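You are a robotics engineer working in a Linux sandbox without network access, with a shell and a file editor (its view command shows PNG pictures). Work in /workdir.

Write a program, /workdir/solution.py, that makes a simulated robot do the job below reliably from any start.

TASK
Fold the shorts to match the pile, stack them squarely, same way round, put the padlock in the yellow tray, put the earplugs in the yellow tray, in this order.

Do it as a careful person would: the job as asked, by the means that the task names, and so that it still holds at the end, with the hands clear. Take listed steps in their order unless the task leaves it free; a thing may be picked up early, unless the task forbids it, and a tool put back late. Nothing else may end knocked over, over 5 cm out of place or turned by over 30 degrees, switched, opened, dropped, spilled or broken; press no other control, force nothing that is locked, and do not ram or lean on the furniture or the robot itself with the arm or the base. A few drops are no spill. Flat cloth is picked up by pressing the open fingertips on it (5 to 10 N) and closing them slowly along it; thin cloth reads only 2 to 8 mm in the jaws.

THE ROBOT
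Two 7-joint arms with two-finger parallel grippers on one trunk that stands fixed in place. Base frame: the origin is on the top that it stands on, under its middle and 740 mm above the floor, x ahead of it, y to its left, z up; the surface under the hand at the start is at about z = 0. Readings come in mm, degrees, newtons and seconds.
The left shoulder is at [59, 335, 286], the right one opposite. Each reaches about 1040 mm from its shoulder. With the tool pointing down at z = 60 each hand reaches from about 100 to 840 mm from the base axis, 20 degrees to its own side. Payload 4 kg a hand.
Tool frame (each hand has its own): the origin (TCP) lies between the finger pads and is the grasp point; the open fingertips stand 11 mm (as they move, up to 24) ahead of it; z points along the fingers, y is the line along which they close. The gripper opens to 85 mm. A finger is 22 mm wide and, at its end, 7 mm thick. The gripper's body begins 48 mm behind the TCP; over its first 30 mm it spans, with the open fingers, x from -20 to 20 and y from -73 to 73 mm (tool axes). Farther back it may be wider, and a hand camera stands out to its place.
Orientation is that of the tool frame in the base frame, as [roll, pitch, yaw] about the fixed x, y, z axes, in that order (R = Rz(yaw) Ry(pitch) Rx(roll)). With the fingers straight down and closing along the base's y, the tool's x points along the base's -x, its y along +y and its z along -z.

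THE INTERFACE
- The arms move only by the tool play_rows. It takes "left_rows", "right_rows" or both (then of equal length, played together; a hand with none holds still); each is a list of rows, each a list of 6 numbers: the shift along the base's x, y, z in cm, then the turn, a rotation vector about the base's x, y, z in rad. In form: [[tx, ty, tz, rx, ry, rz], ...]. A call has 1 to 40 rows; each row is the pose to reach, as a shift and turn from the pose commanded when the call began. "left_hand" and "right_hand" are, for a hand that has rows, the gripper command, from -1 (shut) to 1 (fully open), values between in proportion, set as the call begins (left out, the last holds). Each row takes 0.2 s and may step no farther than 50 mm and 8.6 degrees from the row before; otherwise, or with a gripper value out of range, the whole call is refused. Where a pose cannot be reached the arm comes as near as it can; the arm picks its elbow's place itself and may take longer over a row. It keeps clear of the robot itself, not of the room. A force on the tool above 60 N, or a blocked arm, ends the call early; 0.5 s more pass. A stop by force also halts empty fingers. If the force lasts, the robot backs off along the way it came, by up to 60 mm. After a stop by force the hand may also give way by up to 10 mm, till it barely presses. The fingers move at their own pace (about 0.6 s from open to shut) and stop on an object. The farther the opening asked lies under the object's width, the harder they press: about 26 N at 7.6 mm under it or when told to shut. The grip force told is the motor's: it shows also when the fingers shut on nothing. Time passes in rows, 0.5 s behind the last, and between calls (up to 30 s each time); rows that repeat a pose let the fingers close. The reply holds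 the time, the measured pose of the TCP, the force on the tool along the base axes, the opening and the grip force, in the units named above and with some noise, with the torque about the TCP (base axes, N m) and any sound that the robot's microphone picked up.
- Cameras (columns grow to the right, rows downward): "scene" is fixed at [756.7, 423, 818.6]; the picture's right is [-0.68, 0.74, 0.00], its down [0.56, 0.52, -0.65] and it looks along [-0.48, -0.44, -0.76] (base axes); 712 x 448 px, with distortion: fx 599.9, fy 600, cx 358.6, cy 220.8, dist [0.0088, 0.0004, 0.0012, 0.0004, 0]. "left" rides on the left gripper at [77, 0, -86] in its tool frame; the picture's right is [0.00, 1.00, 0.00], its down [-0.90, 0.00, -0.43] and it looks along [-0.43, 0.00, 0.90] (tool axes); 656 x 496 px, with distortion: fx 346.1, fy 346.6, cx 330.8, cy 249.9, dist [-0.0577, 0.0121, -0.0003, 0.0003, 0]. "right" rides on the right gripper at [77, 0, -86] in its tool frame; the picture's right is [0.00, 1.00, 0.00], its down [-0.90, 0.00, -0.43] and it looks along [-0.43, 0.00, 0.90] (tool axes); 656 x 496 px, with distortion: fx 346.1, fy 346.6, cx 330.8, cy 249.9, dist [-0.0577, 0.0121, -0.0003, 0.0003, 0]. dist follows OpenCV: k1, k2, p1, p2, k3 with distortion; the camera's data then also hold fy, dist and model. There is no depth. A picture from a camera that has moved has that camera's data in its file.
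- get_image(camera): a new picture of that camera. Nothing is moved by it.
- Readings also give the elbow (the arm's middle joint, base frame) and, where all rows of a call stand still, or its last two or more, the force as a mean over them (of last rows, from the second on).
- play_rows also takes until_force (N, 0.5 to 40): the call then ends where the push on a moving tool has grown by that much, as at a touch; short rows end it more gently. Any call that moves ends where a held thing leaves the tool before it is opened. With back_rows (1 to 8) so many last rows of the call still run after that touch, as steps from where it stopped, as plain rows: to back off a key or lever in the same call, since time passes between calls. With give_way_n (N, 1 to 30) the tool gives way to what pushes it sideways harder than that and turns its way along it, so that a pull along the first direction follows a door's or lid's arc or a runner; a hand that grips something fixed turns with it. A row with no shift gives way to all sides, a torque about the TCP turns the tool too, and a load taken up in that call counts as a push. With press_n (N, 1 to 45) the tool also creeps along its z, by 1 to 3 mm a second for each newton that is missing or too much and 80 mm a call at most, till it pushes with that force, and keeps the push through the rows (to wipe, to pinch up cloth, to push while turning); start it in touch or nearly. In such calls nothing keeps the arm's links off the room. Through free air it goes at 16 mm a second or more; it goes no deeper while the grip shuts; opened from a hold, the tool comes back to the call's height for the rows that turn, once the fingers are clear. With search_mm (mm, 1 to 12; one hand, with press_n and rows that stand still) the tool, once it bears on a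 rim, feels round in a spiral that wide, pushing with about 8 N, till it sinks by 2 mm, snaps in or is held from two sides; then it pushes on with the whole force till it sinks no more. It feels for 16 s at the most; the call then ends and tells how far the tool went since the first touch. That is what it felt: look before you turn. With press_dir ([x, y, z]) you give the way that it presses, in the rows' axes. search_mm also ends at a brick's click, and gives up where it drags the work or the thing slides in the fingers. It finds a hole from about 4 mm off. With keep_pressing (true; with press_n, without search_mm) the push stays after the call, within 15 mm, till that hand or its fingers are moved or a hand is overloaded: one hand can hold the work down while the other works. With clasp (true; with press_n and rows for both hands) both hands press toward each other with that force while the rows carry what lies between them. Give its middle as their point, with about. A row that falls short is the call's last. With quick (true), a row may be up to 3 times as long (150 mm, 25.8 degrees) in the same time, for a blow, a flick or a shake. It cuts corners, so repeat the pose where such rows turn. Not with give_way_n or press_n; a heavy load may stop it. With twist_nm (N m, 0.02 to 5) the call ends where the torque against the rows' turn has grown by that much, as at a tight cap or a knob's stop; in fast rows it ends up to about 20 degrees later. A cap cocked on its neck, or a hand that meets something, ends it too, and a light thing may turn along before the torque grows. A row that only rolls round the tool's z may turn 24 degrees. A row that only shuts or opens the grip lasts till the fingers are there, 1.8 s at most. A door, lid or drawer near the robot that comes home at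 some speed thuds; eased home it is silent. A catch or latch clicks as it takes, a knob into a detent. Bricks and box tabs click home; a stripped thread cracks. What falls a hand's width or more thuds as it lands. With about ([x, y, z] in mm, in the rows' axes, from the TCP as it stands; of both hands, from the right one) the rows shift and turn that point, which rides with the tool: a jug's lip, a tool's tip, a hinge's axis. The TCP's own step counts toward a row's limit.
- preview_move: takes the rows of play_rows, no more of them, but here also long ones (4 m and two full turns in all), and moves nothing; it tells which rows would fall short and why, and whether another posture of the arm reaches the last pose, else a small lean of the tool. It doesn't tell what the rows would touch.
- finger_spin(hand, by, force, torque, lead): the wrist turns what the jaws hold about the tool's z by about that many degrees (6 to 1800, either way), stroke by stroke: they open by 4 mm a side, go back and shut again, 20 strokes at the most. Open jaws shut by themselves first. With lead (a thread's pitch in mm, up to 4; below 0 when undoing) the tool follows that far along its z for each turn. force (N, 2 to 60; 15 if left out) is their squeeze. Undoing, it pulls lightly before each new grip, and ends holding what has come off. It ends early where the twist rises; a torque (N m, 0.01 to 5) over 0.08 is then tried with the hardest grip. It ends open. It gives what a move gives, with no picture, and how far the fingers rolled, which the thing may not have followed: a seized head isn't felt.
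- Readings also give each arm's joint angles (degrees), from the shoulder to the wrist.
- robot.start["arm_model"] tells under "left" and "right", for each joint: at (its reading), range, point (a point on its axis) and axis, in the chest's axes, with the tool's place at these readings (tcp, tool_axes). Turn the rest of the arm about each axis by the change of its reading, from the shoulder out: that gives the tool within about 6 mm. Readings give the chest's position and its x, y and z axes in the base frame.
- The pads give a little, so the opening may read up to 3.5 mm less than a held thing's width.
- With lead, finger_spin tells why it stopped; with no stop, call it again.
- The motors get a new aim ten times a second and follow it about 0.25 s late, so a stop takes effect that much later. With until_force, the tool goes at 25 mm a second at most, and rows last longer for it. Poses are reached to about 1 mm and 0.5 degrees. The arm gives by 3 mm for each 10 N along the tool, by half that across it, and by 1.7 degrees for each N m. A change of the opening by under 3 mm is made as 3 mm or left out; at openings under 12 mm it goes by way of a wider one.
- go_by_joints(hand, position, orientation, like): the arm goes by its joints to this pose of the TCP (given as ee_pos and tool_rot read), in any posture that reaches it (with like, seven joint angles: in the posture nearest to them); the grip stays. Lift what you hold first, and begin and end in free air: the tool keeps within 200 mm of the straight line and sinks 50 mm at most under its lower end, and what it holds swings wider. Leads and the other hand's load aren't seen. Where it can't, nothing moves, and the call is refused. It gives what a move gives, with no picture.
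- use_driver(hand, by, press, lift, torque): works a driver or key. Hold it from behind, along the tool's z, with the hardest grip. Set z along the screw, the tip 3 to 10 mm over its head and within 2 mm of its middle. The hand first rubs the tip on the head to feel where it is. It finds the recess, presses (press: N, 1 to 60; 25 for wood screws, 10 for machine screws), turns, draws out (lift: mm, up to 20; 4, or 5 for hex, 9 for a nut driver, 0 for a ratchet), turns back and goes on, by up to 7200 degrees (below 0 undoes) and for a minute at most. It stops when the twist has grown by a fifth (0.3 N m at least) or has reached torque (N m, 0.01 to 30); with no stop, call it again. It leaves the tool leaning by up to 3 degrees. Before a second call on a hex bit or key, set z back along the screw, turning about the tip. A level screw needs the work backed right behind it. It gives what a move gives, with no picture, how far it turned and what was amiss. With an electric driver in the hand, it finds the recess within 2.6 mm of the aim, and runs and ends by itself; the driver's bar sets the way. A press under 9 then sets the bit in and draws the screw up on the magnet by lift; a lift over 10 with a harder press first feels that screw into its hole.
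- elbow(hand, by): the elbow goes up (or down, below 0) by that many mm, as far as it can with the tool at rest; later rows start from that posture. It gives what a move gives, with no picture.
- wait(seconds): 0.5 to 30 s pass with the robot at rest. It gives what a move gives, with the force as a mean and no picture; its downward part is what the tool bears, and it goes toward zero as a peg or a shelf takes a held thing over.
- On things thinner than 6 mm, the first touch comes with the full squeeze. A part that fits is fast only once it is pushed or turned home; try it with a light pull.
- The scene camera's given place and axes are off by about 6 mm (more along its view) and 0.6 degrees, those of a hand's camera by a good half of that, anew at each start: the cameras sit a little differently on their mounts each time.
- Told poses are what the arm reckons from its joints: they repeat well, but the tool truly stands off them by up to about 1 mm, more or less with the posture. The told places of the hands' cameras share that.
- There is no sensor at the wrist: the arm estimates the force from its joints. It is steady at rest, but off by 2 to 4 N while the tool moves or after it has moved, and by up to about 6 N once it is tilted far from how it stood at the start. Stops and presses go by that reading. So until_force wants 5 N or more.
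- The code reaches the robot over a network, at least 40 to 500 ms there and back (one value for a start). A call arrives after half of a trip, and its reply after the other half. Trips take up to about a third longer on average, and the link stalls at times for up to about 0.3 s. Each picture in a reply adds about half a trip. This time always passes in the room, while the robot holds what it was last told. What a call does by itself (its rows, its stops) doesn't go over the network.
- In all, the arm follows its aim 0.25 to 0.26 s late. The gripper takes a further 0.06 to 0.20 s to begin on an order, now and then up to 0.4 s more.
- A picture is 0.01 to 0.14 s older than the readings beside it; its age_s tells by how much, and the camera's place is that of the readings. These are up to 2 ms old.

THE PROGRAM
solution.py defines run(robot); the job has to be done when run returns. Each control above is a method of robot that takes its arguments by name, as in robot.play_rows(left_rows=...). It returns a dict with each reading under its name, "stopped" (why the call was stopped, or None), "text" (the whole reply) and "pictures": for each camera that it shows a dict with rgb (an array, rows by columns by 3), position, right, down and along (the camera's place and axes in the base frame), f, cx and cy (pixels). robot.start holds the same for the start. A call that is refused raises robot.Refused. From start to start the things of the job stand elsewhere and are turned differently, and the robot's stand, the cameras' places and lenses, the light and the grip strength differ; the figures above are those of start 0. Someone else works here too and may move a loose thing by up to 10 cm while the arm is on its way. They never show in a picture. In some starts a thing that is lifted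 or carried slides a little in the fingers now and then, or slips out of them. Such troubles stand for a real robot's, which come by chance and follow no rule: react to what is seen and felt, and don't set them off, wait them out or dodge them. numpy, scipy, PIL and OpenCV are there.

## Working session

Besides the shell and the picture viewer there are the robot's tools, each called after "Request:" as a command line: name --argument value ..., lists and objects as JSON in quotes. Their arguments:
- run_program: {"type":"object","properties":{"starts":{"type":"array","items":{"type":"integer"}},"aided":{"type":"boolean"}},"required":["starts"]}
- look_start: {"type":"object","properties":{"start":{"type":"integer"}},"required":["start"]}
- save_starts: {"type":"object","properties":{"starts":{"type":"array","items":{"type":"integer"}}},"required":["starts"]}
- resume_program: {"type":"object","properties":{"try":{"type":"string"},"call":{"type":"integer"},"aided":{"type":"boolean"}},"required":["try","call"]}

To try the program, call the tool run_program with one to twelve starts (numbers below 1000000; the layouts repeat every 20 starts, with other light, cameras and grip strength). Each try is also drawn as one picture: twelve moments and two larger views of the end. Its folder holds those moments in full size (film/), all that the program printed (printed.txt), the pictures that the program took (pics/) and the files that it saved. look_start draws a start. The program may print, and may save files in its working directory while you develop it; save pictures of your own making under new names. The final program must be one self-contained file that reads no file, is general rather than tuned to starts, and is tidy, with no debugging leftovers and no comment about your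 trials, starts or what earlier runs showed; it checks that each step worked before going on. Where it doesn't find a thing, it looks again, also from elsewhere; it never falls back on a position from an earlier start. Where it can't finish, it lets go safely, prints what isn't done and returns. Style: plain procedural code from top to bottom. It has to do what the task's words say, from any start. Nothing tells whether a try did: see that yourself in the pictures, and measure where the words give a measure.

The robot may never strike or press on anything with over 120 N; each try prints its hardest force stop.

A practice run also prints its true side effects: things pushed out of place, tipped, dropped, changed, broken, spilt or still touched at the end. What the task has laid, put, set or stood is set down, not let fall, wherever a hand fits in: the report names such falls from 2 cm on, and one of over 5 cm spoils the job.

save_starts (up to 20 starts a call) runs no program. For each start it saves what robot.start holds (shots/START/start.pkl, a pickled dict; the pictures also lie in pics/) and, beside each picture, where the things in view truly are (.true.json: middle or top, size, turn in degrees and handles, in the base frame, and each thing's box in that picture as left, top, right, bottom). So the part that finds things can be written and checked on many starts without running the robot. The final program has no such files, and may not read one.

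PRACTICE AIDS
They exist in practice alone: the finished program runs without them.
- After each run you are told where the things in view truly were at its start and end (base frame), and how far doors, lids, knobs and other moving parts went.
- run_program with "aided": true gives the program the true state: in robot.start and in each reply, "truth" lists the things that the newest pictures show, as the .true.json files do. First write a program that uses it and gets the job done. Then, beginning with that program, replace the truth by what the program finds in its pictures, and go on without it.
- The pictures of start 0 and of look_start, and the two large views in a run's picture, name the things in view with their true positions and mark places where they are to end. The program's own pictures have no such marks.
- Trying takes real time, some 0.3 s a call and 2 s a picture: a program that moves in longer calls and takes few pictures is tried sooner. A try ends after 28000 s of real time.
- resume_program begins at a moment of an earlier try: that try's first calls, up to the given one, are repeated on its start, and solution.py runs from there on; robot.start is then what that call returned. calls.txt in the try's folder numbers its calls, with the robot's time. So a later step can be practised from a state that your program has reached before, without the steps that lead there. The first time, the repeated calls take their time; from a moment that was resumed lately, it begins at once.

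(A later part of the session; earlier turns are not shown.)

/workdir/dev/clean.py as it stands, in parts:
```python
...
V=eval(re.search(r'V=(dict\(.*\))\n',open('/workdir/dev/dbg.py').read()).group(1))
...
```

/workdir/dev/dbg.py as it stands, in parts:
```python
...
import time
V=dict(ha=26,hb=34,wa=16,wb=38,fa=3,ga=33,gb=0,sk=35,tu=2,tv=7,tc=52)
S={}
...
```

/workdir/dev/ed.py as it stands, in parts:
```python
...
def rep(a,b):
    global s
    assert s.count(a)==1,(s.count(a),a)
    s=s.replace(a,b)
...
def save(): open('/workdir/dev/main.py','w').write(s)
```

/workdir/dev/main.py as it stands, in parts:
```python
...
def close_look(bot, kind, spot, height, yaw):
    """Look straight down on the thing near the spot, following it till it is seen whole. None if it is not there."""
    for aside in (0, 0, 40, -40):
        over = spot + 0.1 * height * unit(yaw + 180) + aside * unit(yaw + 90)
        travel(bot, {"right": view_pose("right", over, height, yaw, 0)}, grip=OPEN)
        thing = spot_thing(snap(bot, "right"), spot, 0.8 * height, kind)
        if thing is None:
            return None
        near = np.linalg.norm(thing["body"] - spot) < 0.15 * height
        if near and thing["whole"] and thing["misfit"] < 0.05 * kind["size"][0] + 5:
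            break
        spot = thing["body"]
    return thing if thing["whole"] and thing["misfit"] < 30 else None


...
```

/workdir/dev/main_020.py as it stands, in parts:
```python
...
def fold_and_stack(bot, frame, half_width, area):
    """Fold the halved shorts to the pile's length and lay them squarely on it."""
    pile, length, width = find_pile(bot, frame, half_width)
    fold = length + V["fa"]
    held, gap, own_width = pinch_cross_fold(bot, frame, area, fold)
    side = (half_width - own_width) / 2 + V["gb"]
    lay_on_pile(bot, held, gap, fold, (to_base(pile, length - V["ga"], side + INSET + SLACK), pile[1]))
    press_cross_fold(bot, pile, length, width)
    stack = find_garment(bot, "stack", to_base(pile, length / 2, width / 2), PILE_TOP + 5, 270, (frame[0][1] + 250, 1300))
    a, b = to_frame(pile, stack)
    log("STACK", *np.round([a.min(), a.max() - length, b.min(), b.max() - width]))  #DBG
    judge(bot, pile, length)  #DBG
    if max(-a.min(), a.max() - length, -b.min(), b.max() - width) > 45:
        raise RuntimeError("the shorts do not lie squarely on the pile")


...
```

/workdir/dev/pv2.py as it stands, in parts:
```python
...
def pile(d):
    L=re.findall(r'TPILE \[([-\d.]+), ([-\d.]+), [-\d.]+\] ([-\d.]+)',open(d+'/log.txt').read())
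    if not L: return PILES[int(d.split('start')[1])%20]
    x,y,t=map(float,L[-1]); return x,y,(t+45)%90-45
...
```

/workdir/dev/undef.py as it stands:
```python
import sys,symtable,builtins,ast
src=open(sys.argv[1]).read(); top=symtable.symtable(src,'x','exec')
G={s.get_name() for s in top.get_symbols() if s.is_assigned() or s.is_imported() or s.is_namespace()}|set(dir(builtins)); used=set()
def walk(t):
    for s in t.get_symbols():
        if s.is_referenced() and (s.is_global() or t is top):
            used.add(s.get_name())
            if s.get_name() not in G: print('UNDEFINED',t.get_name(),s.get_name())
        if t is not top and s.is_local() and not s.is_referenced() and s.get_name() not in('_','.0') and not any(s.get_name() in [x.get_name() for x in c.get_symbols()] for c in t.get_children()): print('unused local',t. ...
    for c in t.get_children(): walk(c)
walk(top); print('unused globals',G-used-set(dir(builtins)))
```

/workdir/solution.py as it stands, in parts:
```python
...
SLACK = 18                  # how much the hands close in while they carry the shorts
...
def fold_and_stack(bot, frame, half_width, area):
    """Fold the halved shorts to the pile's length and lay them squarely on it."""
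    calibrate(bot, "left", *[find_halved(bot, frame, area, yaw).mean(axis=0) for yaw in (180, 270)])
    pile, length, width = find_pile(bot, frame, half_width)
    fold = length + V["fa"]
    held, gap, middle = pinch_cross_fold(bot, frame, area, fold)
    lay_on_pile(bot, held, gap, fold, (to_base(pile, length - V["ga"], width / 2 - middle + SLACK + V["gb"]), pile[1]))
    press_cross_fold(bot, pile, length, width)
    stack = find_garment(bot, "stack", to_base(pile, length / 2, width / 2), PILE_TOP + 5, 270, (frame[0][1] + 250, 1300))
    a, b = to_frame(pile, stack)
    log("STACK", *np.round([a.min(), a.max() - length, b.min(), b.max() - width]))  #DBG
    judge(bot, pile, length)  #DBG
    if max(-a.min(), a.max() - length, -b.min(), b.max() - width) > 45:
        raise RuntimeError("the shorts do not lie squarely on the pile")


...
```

View /workdir/runs/022_start67/film.png

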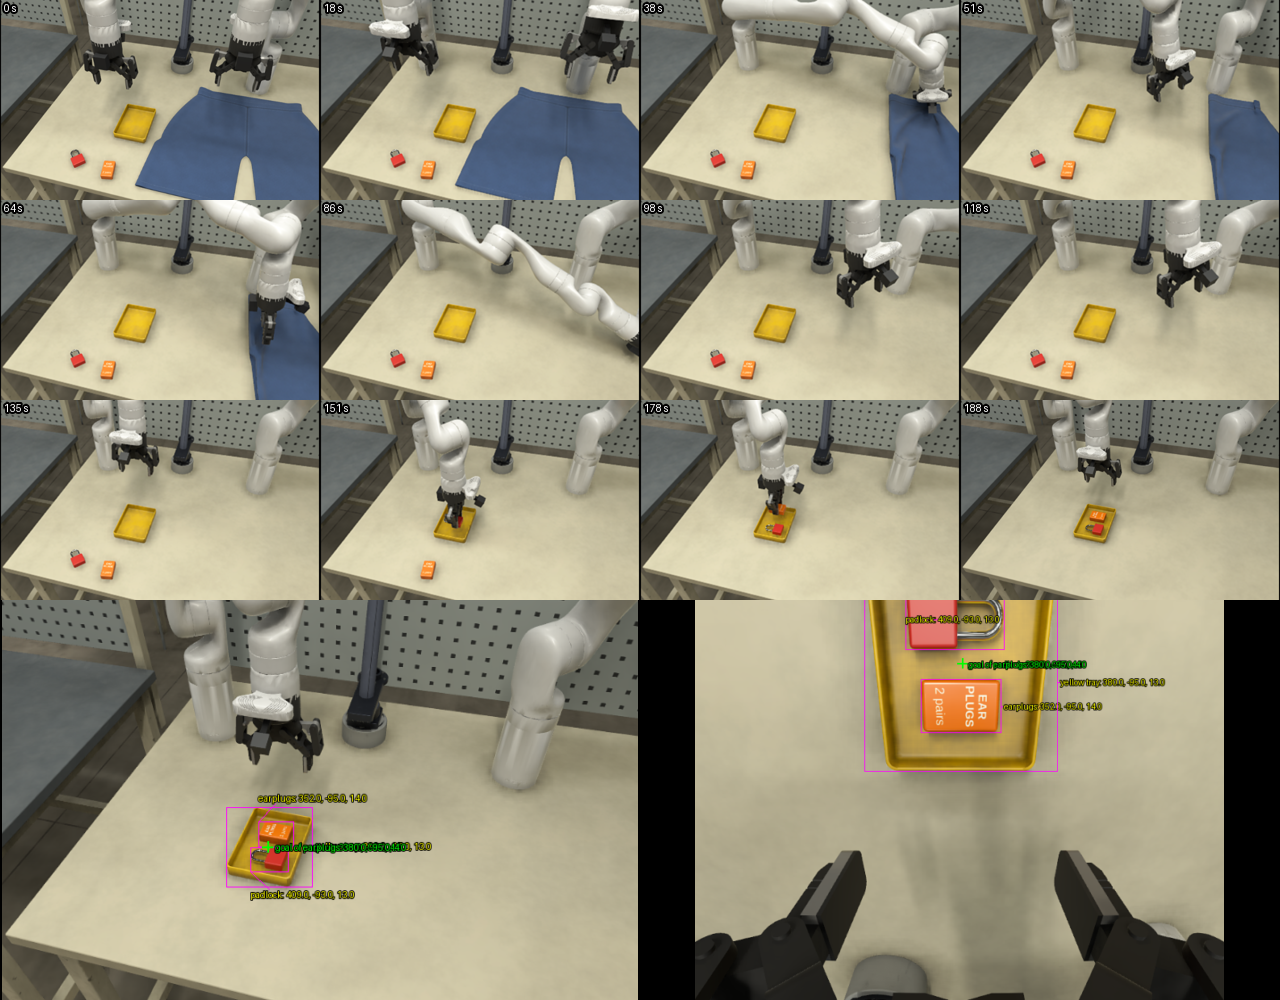

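```bash
cd /workdir && for s in 67 79 78; do echo == $s; awk '/rfree/{f=1} /STACK/{f=0} f' runs/022_start$s/log.txt | cut -c1-200; done; grep -n "get_image" runs/022_start67/calls.txt | head -20 | tr '\n' ' '
```

```text
== 67
VAR 7 {'peek': 'over lay rfree drag'}
#1 pic start 
   TRUTH [372,295,3] [[610,-22,7],[610,612,7],[130,493,7],[131,100,11]] 19 [130,295,2]
   TOBJ padlock [563.0, -235.0, 9.0] 135.0 0
   TOBJ earplugs [583.0, -116.0, 10.0] 100.0 0
   TOBJ yellow tray [380.0, -95.0, 13.0] 90.0 0
#1 t9.0 fold_lengthwise r [452.5,-173.2,270.9] [-180,0,0] F[-0.1,-2.0,-0.8] o85.2 g0.1 j[23,17,2,89,0,74,-21] e[173,-288,688]
#2 t17.8 fold_lengthwise l [445.9,276.9,324.6] [-180,16,0] F[-0.8,0.5,-0.6] o85.2 g0.0 j[-15,0,-24,102,3,63,-11] e[53,333,707]
#3 t18.6 survey l [446.0,276.5,323.1] [-180,16,0] F[-0.6,0.5,0.2] o85.2 g0.1 j[-14,0,-24,102,3,63,-11] e[53,333,707]
#4 pic left 
#5 t20.1 survey l [395.6,277.5,355.9] [-180,-9,0] F[-0.5,-0.6,-2.0] o85.2 g0.1 j[-15,13,-29,81,4,97,-14] e[146,358,697]
#6 pic left 
FLAT [132.  299.8] -0.0 481 {'waist': 195, 'hem': 319} 250428
#7 t23.1 pinch_right_edge l [592.8,7.6,100.1] [-180,-1,6] F[-1.3,0.8,0.3] o66.4 g0.0 j[25,57,-22,52,23,79,-44] e[381,184,515] | r [152.1,130.4,99.9] [180,0,6] F[0.6,-0.1,-0.9] o66.0 g0.0 j[72,30,-8,10
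#8 pic left 
EDGE left [592.  -18.3]
#9 pic right 
EDGE right [148.  100.8]
#10 t24.8 pinch l [591.9,10.2,6.0] [180,0,6] F[1.9,-0.2,-0.3] o66.4 g0.0 j[26,62,-20,59,25,66,-46] e[397,174,483] | r [148.5,125.3,6.2] [180,0,6] F[0.7,-2.5,-1.7] o66.0 g0.0 j[74,40,-6,109,6,25,-83] e
#11 t26.6 pinch l [592.3,7.8,-3.2] [180,0,5] F[-1.2,-0.5,8.1] o67.2 g2.1 j[25,63,-20,60,24,64,-46] e[399,175,481] | r [148.6,124.5,-1.8] [180,0,5] F[-1.9,-3.1,7.9] o66.8 g2.7 j[74,41,-5,109,6,24,-84] 
#12 t28.7 pinch l [593.6,6.9,4.5] [180,1,5] F[-0.7,1.3,1.7] o2.4 g39.0 j[26,62,-19,59,24,65,-47] e[396,174,483] | r [149.7,128.5,5.1] [-180,0,7] F[2.0,-1.6,2.0] o6.0 g28.1 j[74,40,-5,110,6,24,-83] e[1
#13 t29.5 pinch l [593.6,6.9,4.5] [180,1,5] F[-0.7,1.2,1.6] o2.4 g38.7 j[26,62,-19,59,24,65,-47] e[396,174,483] | r [149.7,128.5,5.1] [-180,0,7] F[2.0,-1.6,1.9] o6.0 g28.1 j[74,40,-5,110,6,24,-83] e[1
#14 t38.0 swing_over l [586.1,557.0,83.0] [-180,0,-24] F[-0.1,-0.9,0.0] o2.4 g38.5 j[-46,60,-30,57,6,78,26] e[305,597,496] | r [148.1,456.8,14.4] [-180,-20,19] F[0.7,0.0,2.3] o5.2 g25.1 j[70,76,-17,30
#15 t39.2 swing_over l [587.3,584.6,14.6] [180,0,-25] F[-2.0,1.6,1.2] o2.4 g38.5 j[-47,68,-29,52,6,76,30] e[319,620,445] | r [148.0,456.7,14.1] [-180,-20,19] F[1.3,-0.3,3.2] o5.2 g25.1 j[70,76,-17,30,
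#16 t40.4 swing_over l [587.4,584.4,13.4] [180,0,-25] F[-0.7,2.3,0.7] o24.4 g0.0 j[-47,68,-29,52,6,76,30] e[320,620,444] | r [146.8,456.5,15.0] [-180,-20,19] F[0.7,-0.6,3.4] o24.8 g0.0 j[70,76,-17,30,
#17 t42.2 swing_over l [586.7,605.1,74.6] [180,0,-25] F[1.4,0.2,-3.1] o24.4 g0.0 j[-48,66,-29,45,5,86,31] e[313,617,461] | r [148.9,476.6,72.3] [180,-20,24] F[-1.1,-0.2,-0.3] o24.4 g0.1 j[69,72,-18,32
#18 t44.7 fold_lengthwise l [451.5,499.2,259.6] [-180,0,0] F[0.3,0.2,-0.8] o85.2 g0.0 j[-45,20,-30,89,10,73,13] e[156,436,682] | r [331.8,149.0,149.6] [-135,0,10] F[-0.4,-0.6,0.8] o85.2 g0.1 j[43,35,-
#19 t46.0 survey l [418.5,450.3,323.7] [180,16,0] F[0.7,-0.7,-1.8] o85.2 g0.2 j[-56,-2,-31,103,-8,64,28] e[46,320,706]
#20 pic left 
   TRUTH [370,432,6] [[605,591,11],[607,613,2],[129,489,6],[132,471,26]] 31 [130,296,8]
#21 t47.7 survey l [367.0,449.4,356.3] [180,-10,0] F[0.2,-0.5,0.4] o85.2 g0.0 j[-48,13,-37,82,9,97,11] e[114,399,697]
#22 pic left 
#23 t51.3 survey l [400.3,494.7,323.7] [-90,0,16] F[-0.7,-1.3,-1.7] o85.2 g0.0 j[-34,7,-24,95,19,77,-84] e[93,360,704]
#24 pic left 
#25 t52.8 survey l [399.8,445.4,356.5] [-90,0,-10] F[0.0,0.7,-0.9] o85.2 g0.0 j[-44,10,-21,83,-5,91,-67] e[109,385,700]
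#26 pic left 
CALIB left [4.4 4.4]
#27 t55.8 survey l [401.8,856.5,323.6] [-90,0,16] F[1.0,-1.6,-0.1] o85.2 g0.1 j[-57,35,-11,53,17,81,-42] e[187,536,630]
#28 pic left 
   TPILE [338.0, 823.0, 24.0] 107.0
#29 t57.3 survey l [383.4,776.0,357.5] [-90,0,-10] F[-0.2,1.4,1.5] o85.2 g0.1 j[-61,46,-14,25,4,117,-38] e[203,594,579]
#30 pic left 
PILE [253.1 636.1] 15.6 272.5 308.5 75132
#31 t59.8 survey l [399.6,495.5,322.6] [-90,0,16] F[1.5,-1.2,-1.4] o85.2 g0.0 j[-33,6,-24,96,19,76,-84] e[94,360,704]
#32 pic left 
#33 t61.4 survey l [400.8,444.3,356.7] [-90,0,-10] F[0.5,-0.5,0.6] o85.2 g0.1 j[-46,11,-24,83,-5,91,-67] e[109,390,699]
#34 pic left 
HALF [128.  293.8] -0.0 0.5 [-6. -8.] 233 318.0
#35 t63.7 pinch_cross_fold r [403.2,329.5,99.6] [-90,3,8] F[-0.7,-0.5,-0.9] o85.2 g0.2 j[56,67,-26,30,24,77,21] e[281,-12,451] | l [402.7,524.5,99.4] [-90,0,0] F[-0.1,-0.8,-1.1] o85.2 g0.0 j[-42,27,-1
#36 t65.1 pinch r [404.4,329.8,4.9] [-90,3,7] F[0.9,-0.8,-0.9] o85.2 g0.0 j[56,73,-24,34,24,68,20] e[289,0,409] | l [403.6,525.0,3.9] [-90,0,0] F[-0.2,1.3,0.6] o85.2 g0.0 j[-38,39,-12,116,17,27,-77] e
#37 t66.9 pinch l [404.1,525.2,-8.1] [-90,0,0] F[-2.4,-1.0,9.5] o85.6 g0.6 j[-37,40,-11,116,18,25,-77] e[271,499,608] | r [403.6,330.7,-5.3] [-90,2,7] F[-1.0,-2.3,8.3] o85.6 g1.6 j[56,74,-25,33,24,68,
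#38 t72.7 pinch l [405.9,525.7,5.4] [-90,0,0] F[-0.9,0.6,10.8] o6.8 g20.4 j[-38,38,-12,116,16,27,-76] e[261,493,616] | r [403.6,333.9,8.4] [-90,3,7] F[0.2,2.9,9.9] o8.0 g33.2 j[56,74,-24,33,24,69,20] 
DRAG 155 212
#39 t75.9 carry l [321.2,520.8,271.6] [-90,0,0] F[1.1,-3.1,-3.6] o6.8 g19.3 j[-53,4,-18,105,1,71,-55] e[73,358,706] | r [323.7,325.2,266.1] [-90,3,12] F[-1.2,1.9,-2.5] o7.6 g32.7 j[60,52,-26,32,20,86,
#40 t79.0 carry l [141.8,728.5,274.9] [-74,0,0] F[0.7,-0.8,-1.0] o6.8 g20.7 j[-79,14,-1,91,0,74,-27] e[74,433,692] | r [190.1,558.2,276.6] [-74,1,44] F[-1.9,1.0,-2.0] o7.6 g32.0 j[72,60,-28,31,22,49,2
#41 t80.2 lay_on_pile l [141.9,728.4,274.7] [-74,0,0] F[0.7,-0.9,-1.0] o6.8 g19.7 j[-79,14,-1,92,0,74,-27] e[74,433,692] | r [190.3,558.3,276.3] [-74,0,44] F[-2.3,-0.1,-1.5] o7.6 g32.0 j[72,60,-28,32,
#42 pic left over
   TRUTH [163,641,186] [[177,782,109],[156,801,92],[129,673,32],[103,661,48]] 316 [213,521,53]
#43 t85.8 carry l [345.2,785.5,47.6] [-74,0,0] F[-4.4,-2.0,4.6] o7.2 g21.4 j[-58,45,0,85,1,50,-48] e[212,586,583] | r [391.6,615.8,46.5] [-74,12,65] F[-3.2,3.1,-1.5] o7.6 g32.0 j[59,90,-39,29,31,3,39]
#44 pic left lay
   TRUTH [287,682,36] [[193,819,22],[180,831,6],[138,686,3],[136,677,21]] 85 [214,515,9]
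#45 t87.1 lay_on_pile r [394.4,615.2,46.6] [-74,13,65] F[-3.4,-0.5,1.2] o44.4 g0.1 j[59,90,-39,29,31,3,39] e[280,28,293]
#46 t89.2 lay_on_pile r [412.5,590.6,116.2] [-74,13,65] F[-2.9,-0.1,-0.8] o44.4 g0.1 j[55,79,-34,41,29,1,35] e[301,5,368]
#47 t92.6 lay_on_pile r [450.6,189.4,250.9] [-135,0,10] F[-0.5,-1.4,-0.3] o85.2 g0.0 j[43,45,-18,48,7,80,-10] e[281,-133,584]
#48 pic left rfree
   TRUTH [289,684,32] [[194,819,23],[181,832,8],[139,687,4],[138,678,22]] 85 [211,514,9]
   TPILE [339.0, 824.0, 24.0] 107.0
#49 t96.1 lay_on_pile l [422.1,925.5,46.4] [-74,0,0] F[-2.9,-7.5,5.6] o7.2 g21.0 j[-59,68,1,34,-1,78,-47] e[259,665,443]
#50 pic left drag
   TRUTH [363,807,43] [[262,931,33],[237,944,29],[202,811,33],[211,808,56]] 83 [264,633,47]
#51 t98.3 lay_on_pile l [421.9,925.3,47.1] [-74,0,0] F[-0.5,-2.3,1.2] o30.0 g0.0 j[-58,68,1,34,-1,79,-47] e[259,665,443]
#52 t100.3 lay_on_pile l [457.4,938.1,111.9] [-75,3,4] F[-1.3,0.0,-0.8] o30.0 g0.0 j[-57,65,1,28,-2,81,-48] e[263,653,463]
#53 t104.3 press_cross_fold l [445.2,904.8,45.8] [-164,0,0] F[0.7,0.6,-0.2] o85.2 g0.1 j[-59,67,-9,37,9,76,37] e[255,663,452]
#54 t106.0 press_cross_fold l [445.7,906.1,26.4] [-164,0,0] F[-2.8,-2.4,9.2] o85.6 g0.6 j[-59,68,-9,38,9,74,37] e[257,666,443]
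#55 t107.3 press_cross_fold l [444.1,903.4,106.3] [-164,0,0] F[-1.1,-0.9,-2.5] o85.2 g0.1 j[-58,64,-9,32,8,84,38] e[254,655,468]
#56 t109.2 press_cross_fold l [483.5,770.8,45.4] [-164,0,0] F[0.5,-1.4,-0.4] o85.2 g0.3 j[-50,54,-9,66,8,61,26] e[273,597,531]
#57 t111.1 press_cross_fold l [483.4,771.5,29.3] [-165,0,0] F[1.4,-0.8,7.6] o85.6 g0.9 j[-51,56,-9,66,8,59,26] e[276,600,524]
#58 t113.1 press_cross_fold l [482.3,770.4,110.2] [-165,0,0] F[2.0,-0.7,-1.0] o85.2 g0.1 j[-50,50,-9,63,7,68,26] e[260,580,559]
#59 t116.8 survey l [399.9,867.6,323.6] [-90,0,16] F[0.4,-2.6,-1.5] o85.2 g0.1 j[-47,36,13,51,1,80,-33] e[224,516,625]
#60 pic left 
   TRUTH [366,811,41] [[262,933,33],[237,946,29],[202,811,33],[218,829,54]] 65 [260,649,55]
#61 t118.3 survey l [376.7,779.4,357.2] [-90,0,-10] F[0.5,0.6,1.5] o85.2 g0.3 j[-58,46,0,25,-6,118,-34] e[214,588,581]
#62 pic left 
== 79
VAR 19 {'peek': 'over lay rfree drag'}
#1 pic start 
   TRUTH [372,295,3] [[610,-22,7],[610,612,7],[130,493,7],[131,100,11]] 19 [130,295,2]
   TOBJ padlock [513.0, -200.0, 9.0] -44.0 0
   TOBJ earplugs [518.0, -95.0, 10.0] -21.0 0
   TOBJ yellow tray [380.0, -95.0, 13.0] 90.0 0
#1 t9.4 fold_lengthwise r [452.8,-183.1,270.9] [180,0,0] F[0.5,-1.2,-1.2] o85.3 g0.1 j[18,16,-3,90,1,74,-21] e[174,-298,690]
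#2 t18.7 fold_lengthwise l [445.8,266.4,324.0] [180,16,0] F[1.0,0.9,-0.3] o85.3 g0.1 j[-13,0,-25,102,4,63,-13] e[53,335,707]
#3 t19.9 survey l [446.3,267.5,323.7] [-180,16,0] F[0.7,0.2,0.1] o85.3 g0.1 j[-13,0,-24,102,3,63,-13] e[55,335,706]
#4 pic left 
#5 t22.4 survey l [394.4,267.0,356.5] [180,-9,0] F[0.6,-1.3,-1.1] o85.3 g0.0 j[-13,13,-29,81,4,97,-16] e[149,357,696]
#6 pic left 
FLAT [126.  299.9] -0.2 483 {'waist': 195, 'hem': 317} 250656
#7 t26.5 pinch_right_edge l [588.5,7.8,99.5] [180,0,6] F[0.1,0.1,-1.2] o66.4 g0.1 j[25,56,-23,54,24,77,-45] e[379,187,520] | r [144.8,129.3,99.4] [180,0,6] F[0.9,-0.2,1.2] o66.1 g0.0 j[72,31,-10,104,6
#8 pic left 
EDGE left [588.7 -16. ]
#9 pic right 
EDGE right [148.2  91.8]
#10 t29.8 pinch l [588.7,12.8,6.3] [-180,0,6] F[-0.3,-0.4,-0.6] o66.4 g0.0 j[25,62,-20,60,25,65,-47] e[397,177,487] | r [148.7,116.5,6.3] [180,0,6] F[1.1,-0.7,0.2] o66.1 g0.0 j[73,40,-7,111,8,23,-86] 
#11 t32.0 pinch l [588.8,10.2,-3.5] [180,0,5] F[-2.8,-0.3,7.0] o67.3 g2.2 j[25,62,-20,61,25,64,-47] e[398,177,482] | r [149.0,117.5,-2.0] [180,0,6] F[-0.3,-2.7,7.9] o66.7 g1.5 j[73,41,-6,111,8,22,-86]
#12 t34.8 pinch l [590.1,12.3,2.7] [180,0,6] F[-0.7,-0.6,7.4] o3.5 g39.8 j[25,62,-20,60,25,64,-47] e[398,177,485] | r [149.4,120.2,3.4] [180,0,7] F[0.5,-0.8,8.7] o2.9 g39.5 j[74,40,-6,112,8,22,-86] e[
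#13 t43.7 swing_over l [582.4,581.7,8.9] [-180,0,-25] F[-0.4,-1.1,0.2] o3.5 g40.5 j[-48,68,-30,54,8,75,30] e[316,624,445] | r [143.3,455.3,13.1] [-180,-20,19] F[2.5,-2.4,4.1] o2.9 g39.7 j[70,76,-19,30
#14 t45.9 swing_over l [582.6,581.6,9.3] [-180,0,-25] F[0.4,-1.3,1.8] o23.5 g0.0 j[-48,68,-30,54,8,75,30] e[316,624,443] | r [143.4,455.4,14.6] [-180,-20,19] F[-0.7,1.0,3.2] o24.1 g0.1 j[70,76,-19,30,
#15 t48.1 swing_over l [584.4,601.1,72.9] [179,0,-25] F[0.9,-0.9,-0.8] o23.5 g0.1 j[-48,66,-30,47,6,85,30] e[310,618,462] | r [141.7,474.7,68.8] [180,-20,23] F[-2.4,-0.1,-2.3] o24.1 g0.1 j[70,72,-19,3
#16 t51.6 fold_lengthwise l [446.9,498.7,260.4] [-180,0,0] F[0.8,-1.0,-2.2] o85.3 g0.0 j[-46,20,-32,90,11,73,13] e[152,436,682] | r [324.7,150.1,149.1] [-135,0,10] F[1.0,-1.1,-0.1] o84.7 g0.1 j[44,35,
#17 t53.5 survey l [412.9,449.3,324.1] [-180,16,0] F[-0.2,-0.7,-0.5] o85.3 g0.0 j[-58,-3,-32,104,-9,64,29] e[42,314,706]
#18 pic left 
   TRUTH [368,432,6] [[597,591,20],[605,615,3],[129,487,6],[128,470,22]] 27 [131,292,5]
#19 t56.0 survey l [362.1,449.1,356.1] [-180,-10,0] F[0.7,0.2,-0.3] o85.3 g0.0 j[-47,12,-36,83,9,97,11] e[111,394,699]
#20 pic left 
#21 t60.7 survey l [399.2,494.8,324.3] [-90,0,16] F[-0.4,-0.5,-1.4] o85.3 g0.1 j[-34,6,-24,95,19,77,-84] e[94,358,704]
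#22 pic left 
   TPILE [392.0, 800.0, 24.0] 95.0
#23 t63.2 survey l [400.3,444.3,356.1] [-90,0,-10] F[-0.2,-1.1,-1.0] o85.3 g0.1 j[-47,10,-25,84,-5,90,-67] e[106,388,700]
#24 pic left 
CALIB left [0.6 4.2]
#25 t67.8 survey l [400.6,853.9,323.5] [-90,0,16] F[0.1,-0.4,-1.0] o85.3 g0.1 j[-58,35,-14,53,19,81,-44] e[181,539,630]
#26 pic left 
#27 t70.4 survey l [380.6,774.7,356.3] [-90,0,-10] F[-0.1,0.0,-0.3] o85.3 g0.0 j[-61,46,-17,26,7,117,-39] e[200,596,579]
#28 pic left 
PILE [270.5 633. ] 4.7 271.2 310.5 75004
#29 t74.5 survey l [399.8,496.3,322.7] [-90,0,16] F[1.0,-0.5,-0.2] o85.3 g0.1 j[-36,7,-26,95,19,76,-84] e[92,361,704]
#30 pic left 
#31 t77.2 survey l [400.3,444.2,357.0] [-90,0,-10] F[1.1,0.8,0.0] o85.3 g0.1 j[-45,10,-23,83,-5,91,-67] e[107,386,700]
#32 pic left 
HALF [125.3 287. ] -0.2 0.5 [-13.  -6.] 233 324.0
#33 t81.1 pinch_cross_fold r [400.3,329.9,101.6] [-91,3,9] F[1.1,-0.5,-1.0] o84.7 g0.1 j[56,66,-26,32,23,75,20] e[280,-15,458] | l [400.6,525.4,99.2] [-90,0,0] F[-0.3,0.0,-0.3] o85.3 g0.1 j[-44,27,-19
#34 t83.7 pinch r [399.8,330.5,2.4] [-90,2,6] F[0.6,-2.3,1.0] o84.7 g0.0 j[57,75,-24,30,24,72,21] e[284,8,398] | l [400.4,525.9,3.9] [-90,0,0] F[-0.3,0.4,-0.2] o85.3 g0.0 j[-39,39,-13,116,18,27,-78] e
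#35 t85.9 pinch l [400.6,526.2,-8.3] [-90,0,0] F[-0.9,-0.2,8.7] o85.5 g1.3 j[-38,40,-12,117,19,25,-78] e[269,501,608] | r [399.1,331.5,-7.3] [-90,2,6] F[1.4,-4.4,5.8] o86.1 g3.0 j[57,76,-24,30,24,71,2
#36 t92.1 pinch l [400.0,526.1,5.1] [-90,0,0] F[-2.3,-0.3,10.1] o6.7 g16.9 j[-39,38,-13,116,18,27,-77] e[259,496,617] | r [397.6,335.2,5.9] [-90,2,7] F[-1.3,1.1,10.0] o10.7 g36.5 j[57,74,-24,30,24,71,
DRAG 135 227
#37 t95.7 carry l [320.6,522.0,270.3] [-90,0,0] F[-0.5,-2.0,-1.9] o6.7 g15.9 j[-55,4,-19,105,1,71,-55] e[71,357,705] | r [321.1,327.2,264.0] [-90,3,12] F[-0.4,0.9,-2.6] o10.7 g35.7 j[61,53,-25,31,20,8
#38 t100.1 carry l [176.3,763.4,275.4] [-86,0,0] F[-0.7,-1.3,-1.3] o6.7 g16.2 j[-78,20,-5,84,2,76,-21] e[84,472,681] | r [190.6,586.4,276.0] [-85,0,49] F[-1.1,-1.7,-2.3] o10.4 g35.2 j[73,62,-27,30,20,
#39 t102.4 lay_on_pile l [176.4,763.1,275.2] [-86,0,0] F[-0.8,-1.1,-1.6] o6.7 g16.2 j[-78,20,-5,84,2,76,-21] e[84,472,681] | r [190.5,586.4,275.1] [-85,0,49] F[-1.4,-0.9,-1.4] o10.4 g35.5 j[73,62,-27,
#40 pic left over
   TRUTH [180,675,181] [[219,806,113],[173,839,80],[161,726,28],[145,706,46]] 310 [112,587,53]
#41 t109.0 carry l [401.4,781.3,47.1] [-85,0,0] F[-2.6,-3.4,3.5] o6.7 g17.3 j[-55,48,-4,78,4,54,-45] e[233,591,566] | r [415.0,606.2,46.5] [-85,14,64] F[-2.1,1.2,-0.4] o10.4 g35.2 j[58,89,-38,29,26,4,
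#42 pic left lay
   TRUTH [319,686,35] [[254,844,23],[242,847,2],[176,729,4],[176,711,16]] 81 [198,538,2]
#43 t111.4 lay_on_pile r [416.1,605.9,45.8] [-86,14,64] F[1.1,-1.7,-0.7] o44.4 g0.0 j[58,89,-38,29,26,4,33] e[288,24,296]
#44 t113.9 lay_on_pile r [431.8,576.9,117.2] [-86,14,64] F[0.1,0.4,-1.0] o44.4 g0.0 j[54,78,-33,42,24,2,29] e[307,-1,376]
#45 t117.8 lay_on_pile r [448.9,190.8,249.0] [-135,0,10] F[-0.9,-1.6,0.5] o85.3 g0.2 j[42,45,-19,49,8,80,-11] e[282,-134,585]
#46 pic left rfree
   TRUTH [320,686,33] [[254,844,23],[243,847,2],[177,730,4],[176,711,17]] 82 [197,539,2]
#47 t121.8 lay_on_pile l [488.9,890.4,45.5] [-85,0,0] F[-3.1,-3.2,3.3] o7.2 g17.1 j[-53,71,-3,28,3,81,-43] e[293,651,425]
#48 pic left drag
   TRUTH [407,784,43] [[330,926,33],[304,937,17],[249,822,36],[260,809,49]] 80 [283,628,38]
   TPILE [393.0, 800.0, 24.0] 95.0
#49 t124.4 lay_on_pile l [489.4,890.7,45.0] [-85,0,0] F[-0.4,-1.1,0.6] o29.9 g0.1 j[-53,71,-3,28,3,82,-43] e[294,650,423]
#50 t127.5 lay_on_pile l [526.3,895.3,115.2] [-85,4,4] F[0.5,0.7,0.0] o29.9 g0.1 j[-51,66,-2,26,2,82,-44] e[296,633,457]
#51 t132.1 press_cross_fold l [508.9,861.6,43.9] [-175,0,0] F[0.0,0.3,0.1] o85.3 g0.2 j[-53,68,-12,35,11,78,42] e[289,646,443]
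#52 t134.4 press_cross_fold l [509.3,861.8,26.7] [-175,1,0] F[0.5,-0.8,6.7] o85.3 g0.4 j[-54,69,-12,36,11,75,42] e[290,648,435]
#53 t136.1 press_cross_fold l [508.3,860.4,109.6] [-175,0,0] F[0.6,0.4,0.8] o85.3 g0.1 j[-52,66,-12,28,11,87,42] e[289,636,460]
#54 t138.7 press_cross_fold l [519.9,722.5,43.5] [-175,0,0] F[-0.5,0.3,-0.1] o85.3 g0.3 j[-46,54,-11,68,11,60,29] e[291,577,535]
#55 t140.9 press_cross_fold l [521.8,722.4,29.4] [-176,0,0] F[-0.9,-0.9,8.5] o86.1 g2.7 j[-46,55,-11,68,11,58,29] e[296,580,527]
#56 t142.7 press_cross_fold l [518.6,721.4,108.7] [-175,0,0] F[0.6,-0.4,-0.7] o85.3 g0.1 j[-46,49,-12,64,10,67,30] e[276,563,562]
#57 t146.5 survey l [399.7,845.2,324.1] [-90,0,16] F[0.5,-0.2,0.4] o85.3 g0.0 j[-45,33,13,57,2,78,-35] e[217,496,638]
#58 pic left 
   TRUTH [410,787,42] [[330,927,33],[305,938,16],[250,823,36],[270,827,50]] 66 [281,639,49]
   TPILE [393.0, 801.0, 24.0] 95.0
#59 t149.2 survey l [387.0,772.8,356.2] [-90,0,-10] F[0.3,-0.2,0.1] o85.3 g0.1 j[-58,46,-7,25,-1,117,-37] e[213,588,580]
#60 pic left 
== 78
VAR 18 {'peek': 'over lay rfree drag'}
#1 pic start 
   TRUTH [372,295,3] [[610,-22,7],[610,612,7],[130,493,7],[131,100,11]] 19 [130,295,2]
   TOBJ padlock [546.0, -61.0, 9.0] 103.0 0
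   TOBJ earplugs [472.0, -255.0, 10.0] 173.0 0
   TOBJ yellow tray [380.0, -95.0, 13.0] 90.0 0
#1 t9.1 fold_lengthwise r [453.0,-161.0,271.0] [-180,0,0] F[0.5,1.4,0.6] o85.3 g0.0 j[23,17,0,88,0,75,-23] e[177,-286,688]
#2 t16.9 fold_lengthwise l [445.9,288.4,324.3] [180,16,0] F[1.4,0.6,-0.6] o85.3 g0.0 j[-29,-1,-36,102,2,63,-7] e[48,331,707]
#3 t17.8 survey l [446.0,288.6,323.0] [-180,16,0] F[1.9,1.6,-0.9] o85.3 g0.0 j[-28,-1,-36,102,2,62,-8] e[50,331,706]
#4 pic left 
#5 t19.5 survey l [395.3,288.9,357.0] [-180,-10,0] F[2.9,1.1,-0.1] o85.3 g0.0 j[-22,14,-37,81,6,97,-14] e[148,372,695]
#6 pic left 
FLAT [129.  293.5] -0.1 479 {'waist': 193, 'hem': 312} 245084
#7 t23.5 pinch_right_edge l [587.5,8.9,100.6] [180,0,6] F[1.8,1.9,-1.4] o66.3 g0.0 j[24,57,-27,54,27,78,-47] e[384,196,517] | r [148.7,124.7,100.6] [180,0,6] F[2.3,-1.3,-1.4] o66.0 g0.0 j[72,30,-9,105
#8 pic left 
EDGE left [590.4 -20.5]
#9 pic right 
EDGE right [149.6 103.4]
#10 t26.4 pinch l [590.8,6.5,5.6] [-180,0,6] F[2.4,0.3,-0.2] o66.3 g0.0 j[23,64,-26,58,31,68,-50] e[407,187,475] | r [149.9,128.4,4.9] [-180,0,6] F[0.9,-0.7,0.0] o66.0 g0.0 j[73,41,-6,109,7,25,-84] e[
#11 t28.3 pinch l [590.7,2.7,-3.9] [-180,0,5] F[0.4,0.2,5.4] o67.3 g2.5 j[23,64,-26,59,31,66,-50] e[409,186,471] | r [149.4,128.6,-2.2] [-180,0,6] F[1.4,-2.0,8.4] o66.6 g2.9 j[74,42,-6,108,7,25,-84] e
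#12 t30.6 pinch l [592.8,4.0,2.4] [-180,0,6] F[2.1,0.0,7.3] o2.4 g40.7 j[24,64,-26,58,31,68,-50] e[408,184,472] | r [150.4,130.8,3.7] [180,0,7] F[3.5,1.6,8.3] o7.5 g37.7 j[73,41,-6,109,7,24,-84] e[144
#13 t39.3 swing_over l [580.5,567.8,34.5] [180,0,-25] F[3.0,0.4,1.1] o2.4 g40.5 j[-51,67,-39,57,14,76,24] e[299,631,455] | r [145.3,447.1,12.6] [-180,-20,17] F[4.4,-1.1,4.7] o7.1 g36.4 j[70,76,-18,31,
#14 t40.3 swing_over l [582.9,569.9,15.1] [180,0,-25] F[2.5,1.9,1.3] o2.4 g40.1 j[-50,69,-38,56,14,75,25] e[303,635,441] | r [145.0,447.7,12.9] [180,-20,18] F[4.9,-0.9,3.9] o7.1 g37.0 j[69,75,-18,33,-
#15 t41.4 swing_over l [582.2,570.5,13.9] [180,0,-25] F[2.2,1.8,-0.2] o24.5 g0.1 j[-50,69,-38,56,14,75,25] e[304,636,439] | r [144.3,448.4,14.0] [180,-20,18] F[4.7,-0.9,3.5] o24.5 g0.0 j[69,75,-18,33,
#16 t44.0 swing_over l [582.9,590.0,73.4] [180,0,-25] F[-0.1,0.2,-2.6] o24.5 g0.1 j[-50,66,-39,50,13,83,26] e[297,629,460] | r [145.2,467.6,71.2] [-180,-20,21] F[2.8,0.4,1.0] o24.1 g0.1 j[70,72,-19,29
#17 t47.3 fold_lengthwise l [449.3,493.4,259.9] [-180,0,0] F[4.3,1.6,-1.7] o84.7 g0.0 j[-52,22,-41,90,15,74,8] e[149,455,678] | r [328.9,144.1,149.5] [-135,0,10] F[0.5,-1.0,-0.5] o84.7 g0.2 j[42,35,-2
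#18 t48.6 survey l [415.0,443.4,324.8] [-180,16,0] F[3.3,0.7,0.5] o84.7 g0.1 j[-69,-3,-43,103,-10,65,29] e[45,310,705]
#19 pic left 
   TRUTH [368,430,6] [[600,590,16],[606,613,2],[128,488,5],[132,460,28]] 28 [129,293,5]
#20 t50.3 survey l [364.9,442.9,356.2] [180,-10,0] F[0.9,0.8,-2.3] o84.7 g0.1 j[-54,14,-47,83,11,97,7] e[109,410,696]
#21 pic left 
#22 t54.4 survey l [399.7,488.5,323.5] [-90,0,16] F[2.6,1.9,0.4] o84.7 g0.0 j[-40,7,-32,95,20,77,-86] e[92,364,704]
#23 pic left 
#24 t56.1 survey l [400.4,438.3,356.0] [-90,0,-10] F[3.6,1.2,-0.4] o84.7 g0.0 j[-53,11,-33,84,-3,90,-70] e[100,394,699]
#25 pic left 
CALIB left [ 1.  -1.2]
#26 t59.9 survey l [400.6,848.4,324.4] [-90,0,16] F[2.0,1.3,-2.0] o84.7 g0.1 j[-61,35,-20,54,23,81,-46] e[171,543,630]
#27 pic left 
   TPILE [383.0, 833.0, 24.0] 102.0
#28 t62.4 survey l [382.7,773.2,355.3] [-90,0,-10] F[2.2,1.7,-1.6] o84.7 g0.1 j[-62,46,-23,26,11,117,-41] e[194,602,578]
#29 pic left 
PILE [283.1 654.3] 11.8 269.5 305.9 72912
#30 t65.8 survey l [400.4,490.3,324.0] [-90,0,16] F[1.1,0.0,-0.7] o84.7 g0.1 j[-38,7,-29,95,20,77,-86] e[95,364,704]
#31 pic left 
#32 t67.6 survey l [400.3,438.2,356.1] [-90,0,-10] F[3.1,1.7,-2.9] o84.7 g0.1 j[-51,11,-31,84,-4,91,-70] e[104,393,699]
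#33 pic left 
HALF [131. 289.] -0.1 0.504 [-4. -0.] 233 321.0
#34 t70.8 pinch_cross_fold r [404.0,329.2,100.9] [-90,3,8] F[0.6,0.1,-0.4] o84.7 g0.0 j[56,67,-27,31,25,76,20] e[282,-14,453] | l [403.8,525.0,101.2] [-90,0,0] F[2.4,0.5,-0.5] o84.7 g0.1 j[-46,28,-22,
#35 t73.0 pinch r [403.6,331.7,3.5] [-90,2,7] F[0.5,1.8,-1.0] o84.7 g0.0 j[56,74,-26,31,25,70,20] e[289,2,401] | l [403.7,525.3,2.9] [-90,0,0] F[1.6,1.4,-2.0] o84.7 g0.1 j[-41,39,-16,116,21,28,-80] e[
#36 t74.9 pinch l [404.4,525.7,-8.7] [-90,0,0] F[1.2,1.3,10.0] o85.7 g3.2 j[-40,41,-14,116,22,26,-80] e[266,510,606] | r [402.9,332.4,-6.7] [-90,2,7] F[0.5,-1.3,9.1] o85.7 g2.3 j[56,75,-26,31,25,70,21
#37 t80.7 pinch l [404.7,526.1,6.3] [-90,0,0] F[0.5,0.7,10.8] o6.8 g35.8 j[-40,39,-15,116,21,28,-80] e[256,504,614] | r [405.0,335.1,6.2] [-90,2,7] F[-0.2,1.7,11.0] o7.5 g18.3 j[56,74,-25,31,25,70,20]
DRAG 170 225
#38 t84.0 carry l [323.1,521.1,266.2] [-90,0,0] F[1.9,-2.7,-3.3] o6.8 g35.1 j[-58,5,-23,105,2,70,-56] e[73,363,705] | r [321.8,327.9,263.0] [-90,3,12] F[1.0,4.7,-1.0] o7.5 g18.3 j[61,53,-26,32,21,85,1
#39 t87.1 carry l [153.0,741.2,273.5] [-78,0,0] F[2.1,-1.8,-2.6] o6.8 g35.6 j[-83,17,-8,88,2,75,-27] e[70,451,689] | r [189.7,565.7,270.4] [-78,0,44] F[1.2,2.1,-2.6] o7.5 g18.5 j[73,62,-29,28,22,49,17
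#40 t88.4 lay_on_pile l [153.6,740.7,273.1] [-78,0,0] F[1.9,-1.5,-2.4] o6.8 g35.0 j[-83,17,-8,89,2,75,-27] e[70,451,689] | r [190.1,565.4,271.5] [-78,0,45] F[1.5,2.1,-2.1] o7.5 g18.5 j[72,61,-29,30,22
#41 pic left over
   TRUTH [172,650,183] [[195,798,118],[154,821,93],[138,684,28],[116,665,43]] 309 [153,528,43]
#42 t94.1 carry l [373.6,785.2,48.4] [-78,0,0] F[-0.3,-2.8,4.5] o7.1 g36.6 j[-59,47,-7,82,7,52,-52] e[213,596,573] | r [407.1,614.2,47.7] [-78,14,66] F[0.6,5.1,0.4] o7.5 g18.8 j[58,91,-42,28,31,1,38] 
#43 pic left lay
   TRUTH [309,682,33] [[232,835,20],[212,844,11],[151,701,6],[158,682,27]] 84 [203,517,7]
   TPILE [384.0, 833.0, 24.0] 102.0
#44 t96.3 lay_on_pile r [407.4,614.0,47.4] [-78,14,66] F[2.4,1.1,1.6] o44.5 g0.0 j[58,91,-42,28,32,1,38] e[288,22,283]
#45 t98.3 lay_on_pile r [430.6,585.6,116.7] [-78,15,67] F[1.9,1.7,1.1] o44.5 g0.1 j[54,80,-35,41,28,-2,34] e[309,0,363]
#46 t101.4 lay_on_pile r [448.9,192.2,251.0] [-135,0,11] F[1.0,0.5,0.8] o85.3 g0.0 j[43,45,-17,49,6,79,-10] e[278,-133,587]
#47 pic left rfree
   TRUTH [310,684,30] [[233,836,20],[212,845,10],[151,702,6],[159,683,28]] 81 [203,517,6]
#48 t105.4 lay_on_pile l [468.4,933.8,47.3] [-78,2,3] F[-1.8,-3.2,6.4] o7.1 g37.7 j[-57,72,-5,25,5,80,-47] e[274,667,417]
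#49 pic left drag
   TRUTH [401,822,43] [[317,961,33],[291,977,32],[235,842,36],[249,829,60]] 80 [280,656,47]
   TPILE [385.0, 834.0, 24.0] 102.0
#50 t107.9 lay_on_pile l [467.3,933.5,48.6] [-78,1,3] F[1.4,1.9,-1.0] o29.9 g0.1 j[-57,72,-5,24,5,81,-47] e[275,667,416]
#51 t110.1 lay_on_pile l [503.5,943.3,111.4] [-79,7,8] F[1.3,2.0,0.2] o29.9 g0.0 j[-56,66,-5,28,4,76,-48] e[272,649,458]
#52 t114.3 press_cross_fold l [490.5,906.1,43.5] [-168,1,2] F[0.8,0.0,-0.5] o85.3 g0.1 j[-56,71,-14,29,14,79,38] e[276,663,423]
#53 t116.2 press_cross_fold l [492.4,906.8,27.9] [-168,1,2] F[0.8,-0.8,8.1] o85.7 g0.5 j[-56,72,-14,29,14,77,38] e[278,665,416]
#54 t118.2 press_cross_fold l [488.5,905.7,106.8] [-168,2,3] F[0.9,1.7,-2.2] o85.3 g0.0 j[-56,66,-14,28,13,82,38] e[269,651,458]
#55 t120.3 press_cross_fold l [519.1,772.8,44.9] [-168,0,0] F[2.2,1.4,-0.4] o85.3 g0.0 j[-50,58,-13,58,12,65,26] e[287,605,507]
#56 t122.1 press_cross_fold l [520.4,772.7,27.9] [-168,0,0] F[1.0,-0.3,8.5] o85.7 g0.7 j[-50,59,-13,59,12,63,25] e[289,608,502]
#57 t123.5 press_cross_fold l [517.0,772.0,108.3] [-168,0,0] F[1.6,0.6,-0.7] o85.3 g0.1 j[-50,54,-13,55,11,72,26] e[277,591,534]
#58 t127.4 survey l [400.0,877.3,323.3] [-90,0,16] F[1.0,1.5,0.5] o85.3 g0.0 j[-50,37,8,48,4,81,-34] e[220,529,619]
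#59 pic left 
   TRUTH [403,824,42] [[317,962,33],[292,979,32],[236,843,36],[250,835,60]] 64 [281,660,48]
#60 t129.1 survey l [371.1,780.0,357.4] [-90,0,-10] F[1.9,1.4,-0.4] o85.3 g0.1 j[-58,44,3,27,-8,117,-33] e[212,583,585]
#61 pic left 
4:4 18.7 s get_image 6:6 20.2 s get_image 8:8 23.2 s get_image 9:9 23.3 s get_image 20:20 46.1 s get_image 22:22 47.8 s get_image 24:24 51.4 s get_image 26:26 52.9 s get_image 28:28 55.9 s get_image 30:30 57.4 s get_image 32:32 59.9 s get_image 34:34 61.4 s get_image 42:42 80.3 s get_image 44:44 85.9 s get_image 48:48 92.7 s get_image 50:50 96.4 s get_image 60:60 116.9 s get_image 62:62 118.4 s get_image 64:64 120.1 s get_image 66:66 123.3 s get_image 
```

```bash
cd /workdir && cp dev/main.py dev/main_022.py && cat dev/ed.py dev/clean.py dev/mk.sh && sed -i 's/over = spot + 0.1 \* height \* unit(yaw + 180) + aside/over = spot + 0.22 * height * unit(yaw + 180) + aside/' dev/main.py && sed -i 's/fa=3,ga=33/fa=-3,ga=36/' dev/dbg.py && python3 dev/clean.py /workdir/solution.py && python3 dev/undef.py solution.py; grep -nE "\+ 0\b|\+ -|- -|V\[" solution.py; awk 'length>125{print FILENAME": "FNR": "length}' solution.py; cat dev/pv.py
```

```text
s=open('/workdir/dev/main.py').read()
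def rep(a,b):
    global s
    assert s.count(a)==1,(s.count(a),a)
    s=s.replace(a,b)
def between(a,b,new):
    global s
    i=s.index(a); j=s.index(b,i) if b else len(s)
    s=s[:i]+new+s[j:]
def save(): open('/workdir/dev/main.py','w').write(s)
import re,sys
s=open('/workdir/dev/main.py').read()
V=eval(re.search(r'V=(dict\(.*\))\n',open('/workdir/dev/dbg.py').read()).group(1))
s=''.join(l for l in s.splitlines(True) if '#DBG' not in l)
s=re.sub(r'V\["(\w+)"\]',lambda m:str(V[m.group(1)]),s).replace('+ -','- ').replace(' + 0,',',')
open(sys.argv[1],'w').write(s)
#!/bin/bash
cat /workdir/dev/main.py /workdir/dev/dbg.py /workdir/dev/var.py > /workdir/solution.py; python3 -m py_compile /workdir/solution.py; date +%T
unused local stay rows
unused local move here
unused local move facing
unused local blobs least
unused local blobs labels
unused local blobs stats
unused local garments height
unused local find_garment y_range
unused local lowest along
unused local lowest across
unused local measure_flat points
unused local measure_flat end
unused local spot_thing value
unused local spot_thing a
unused local spot_thing b
unused local pinch_right_edge spot
unused local carry gap
unused local carry poses
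unused local choose_grip q
unused local choose_grip width
unused local stand_down poses
unused globals {'run'}
279:    over = spot + 0.2 * height * unit(yaw + 180)
397:        over = spot + 0.22 * height * unit(yaw + 180) + aside * unit(yaw + 90)
475:            q[2] = 10 + 4 * part + 0.5 * (radius[hand] - abs(across)) + 0.45 * np.sqrt(radius[hand] ** 2 - across ** 2)
618:    lay_on_pile(bot, held, gap, fold, (to_base(pile, length - 36, width / 2 - middle + SLACK + 0), pile[1]))
solution.py: 386: 129
solution.py: 480: 131
solution.py: 503: 128
solution.py: 576: 126
import sys,glob,cv2,numpy as np
sys.path.insert(0,'/workdir/dev')
from util import *; from sheet import sheet
PILES={0:(441,783,0),1:(428,823,18),2:(421,806,2),3:(393,731,-21),4:(463,675,1),5:(471,753,2),6:(351,728,-12),7:(339,823,17),8:(387,636,-2),9:(376,732,-16),10:(452,695,0),11:(439,716,18),12:(387,784,3),13:(361,693,8),14:(397,779,7),15:(431,793,4),16:(391,809,8),17:(437,727,20),18:(383,833,12),19:(392,800,5)}
def pileview(c,pile,z=42,s=1.3,R=(220,240),lines=True):
    cx,cy,th=pile; t=np.radians(th); U=np.array([np.cos(t),np.sin(t)]); V=np.array([-U[1],U[0]])
    vv,uu=np.meshgrid(np.arange(R[1],-R[1],-1/s),np.arange(-R[0],R[0],1/s),indexing='ij')
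    Pp=np.dstack([cx+uu*U[0]+vv*V[0],cy+uu*U[1]+vv*V[1],np.full_like(uu,z)])
    u,v=project(c,Pp)
    im=cv2.remap(c['rgb'],u.astype('f4'),v.astype('f4'),cv2.INTER_CUBIC)[:,:,::-1].copy()
    im=(255*(im/255.)**.75).astype('u1')
    f=lambda u,v:(int(round((u+R[0])*s)),int(round((R[1]-v)*s)))
    if lines:
        cv2.rectangle(im,f(-139,158.5),f(139,-158.5),(0,255,0),1)
        cv2.rectangle(im,f(-139-15,158.5+15),f(139+15,-158.5-15),(0,0,255),1)
    return im
if __name__=='__main__':
    ims=[];lab=[]
    for d in sorted(glob.glob(f'/workdir/runs/{sys.argv[1]}*')):
        s=int(d.split('start')[1]); f=sorted(glob.glob(d+'/pics/*_left.png'))[-1]
        ims.append(pileview(load(f),PILES[s%20])); lab.append(str(s))
    sheet(ims,'/workdir/dev/s.jpg',3,labels=lab)
```

```bash
cd /workdir && python3 - <<'EOF'
exec(open('dev/ed.py').read())
rep(' + SLACK + V["gb"]), pile[1]))',' + SLACK), pile[1]))')
save()
EOF
python3 dev/clean.py /workdir/solution.py && python3 -m py_compile solution.py && cp solution.py dev/clean_023.py
```

```text
(no output)
```

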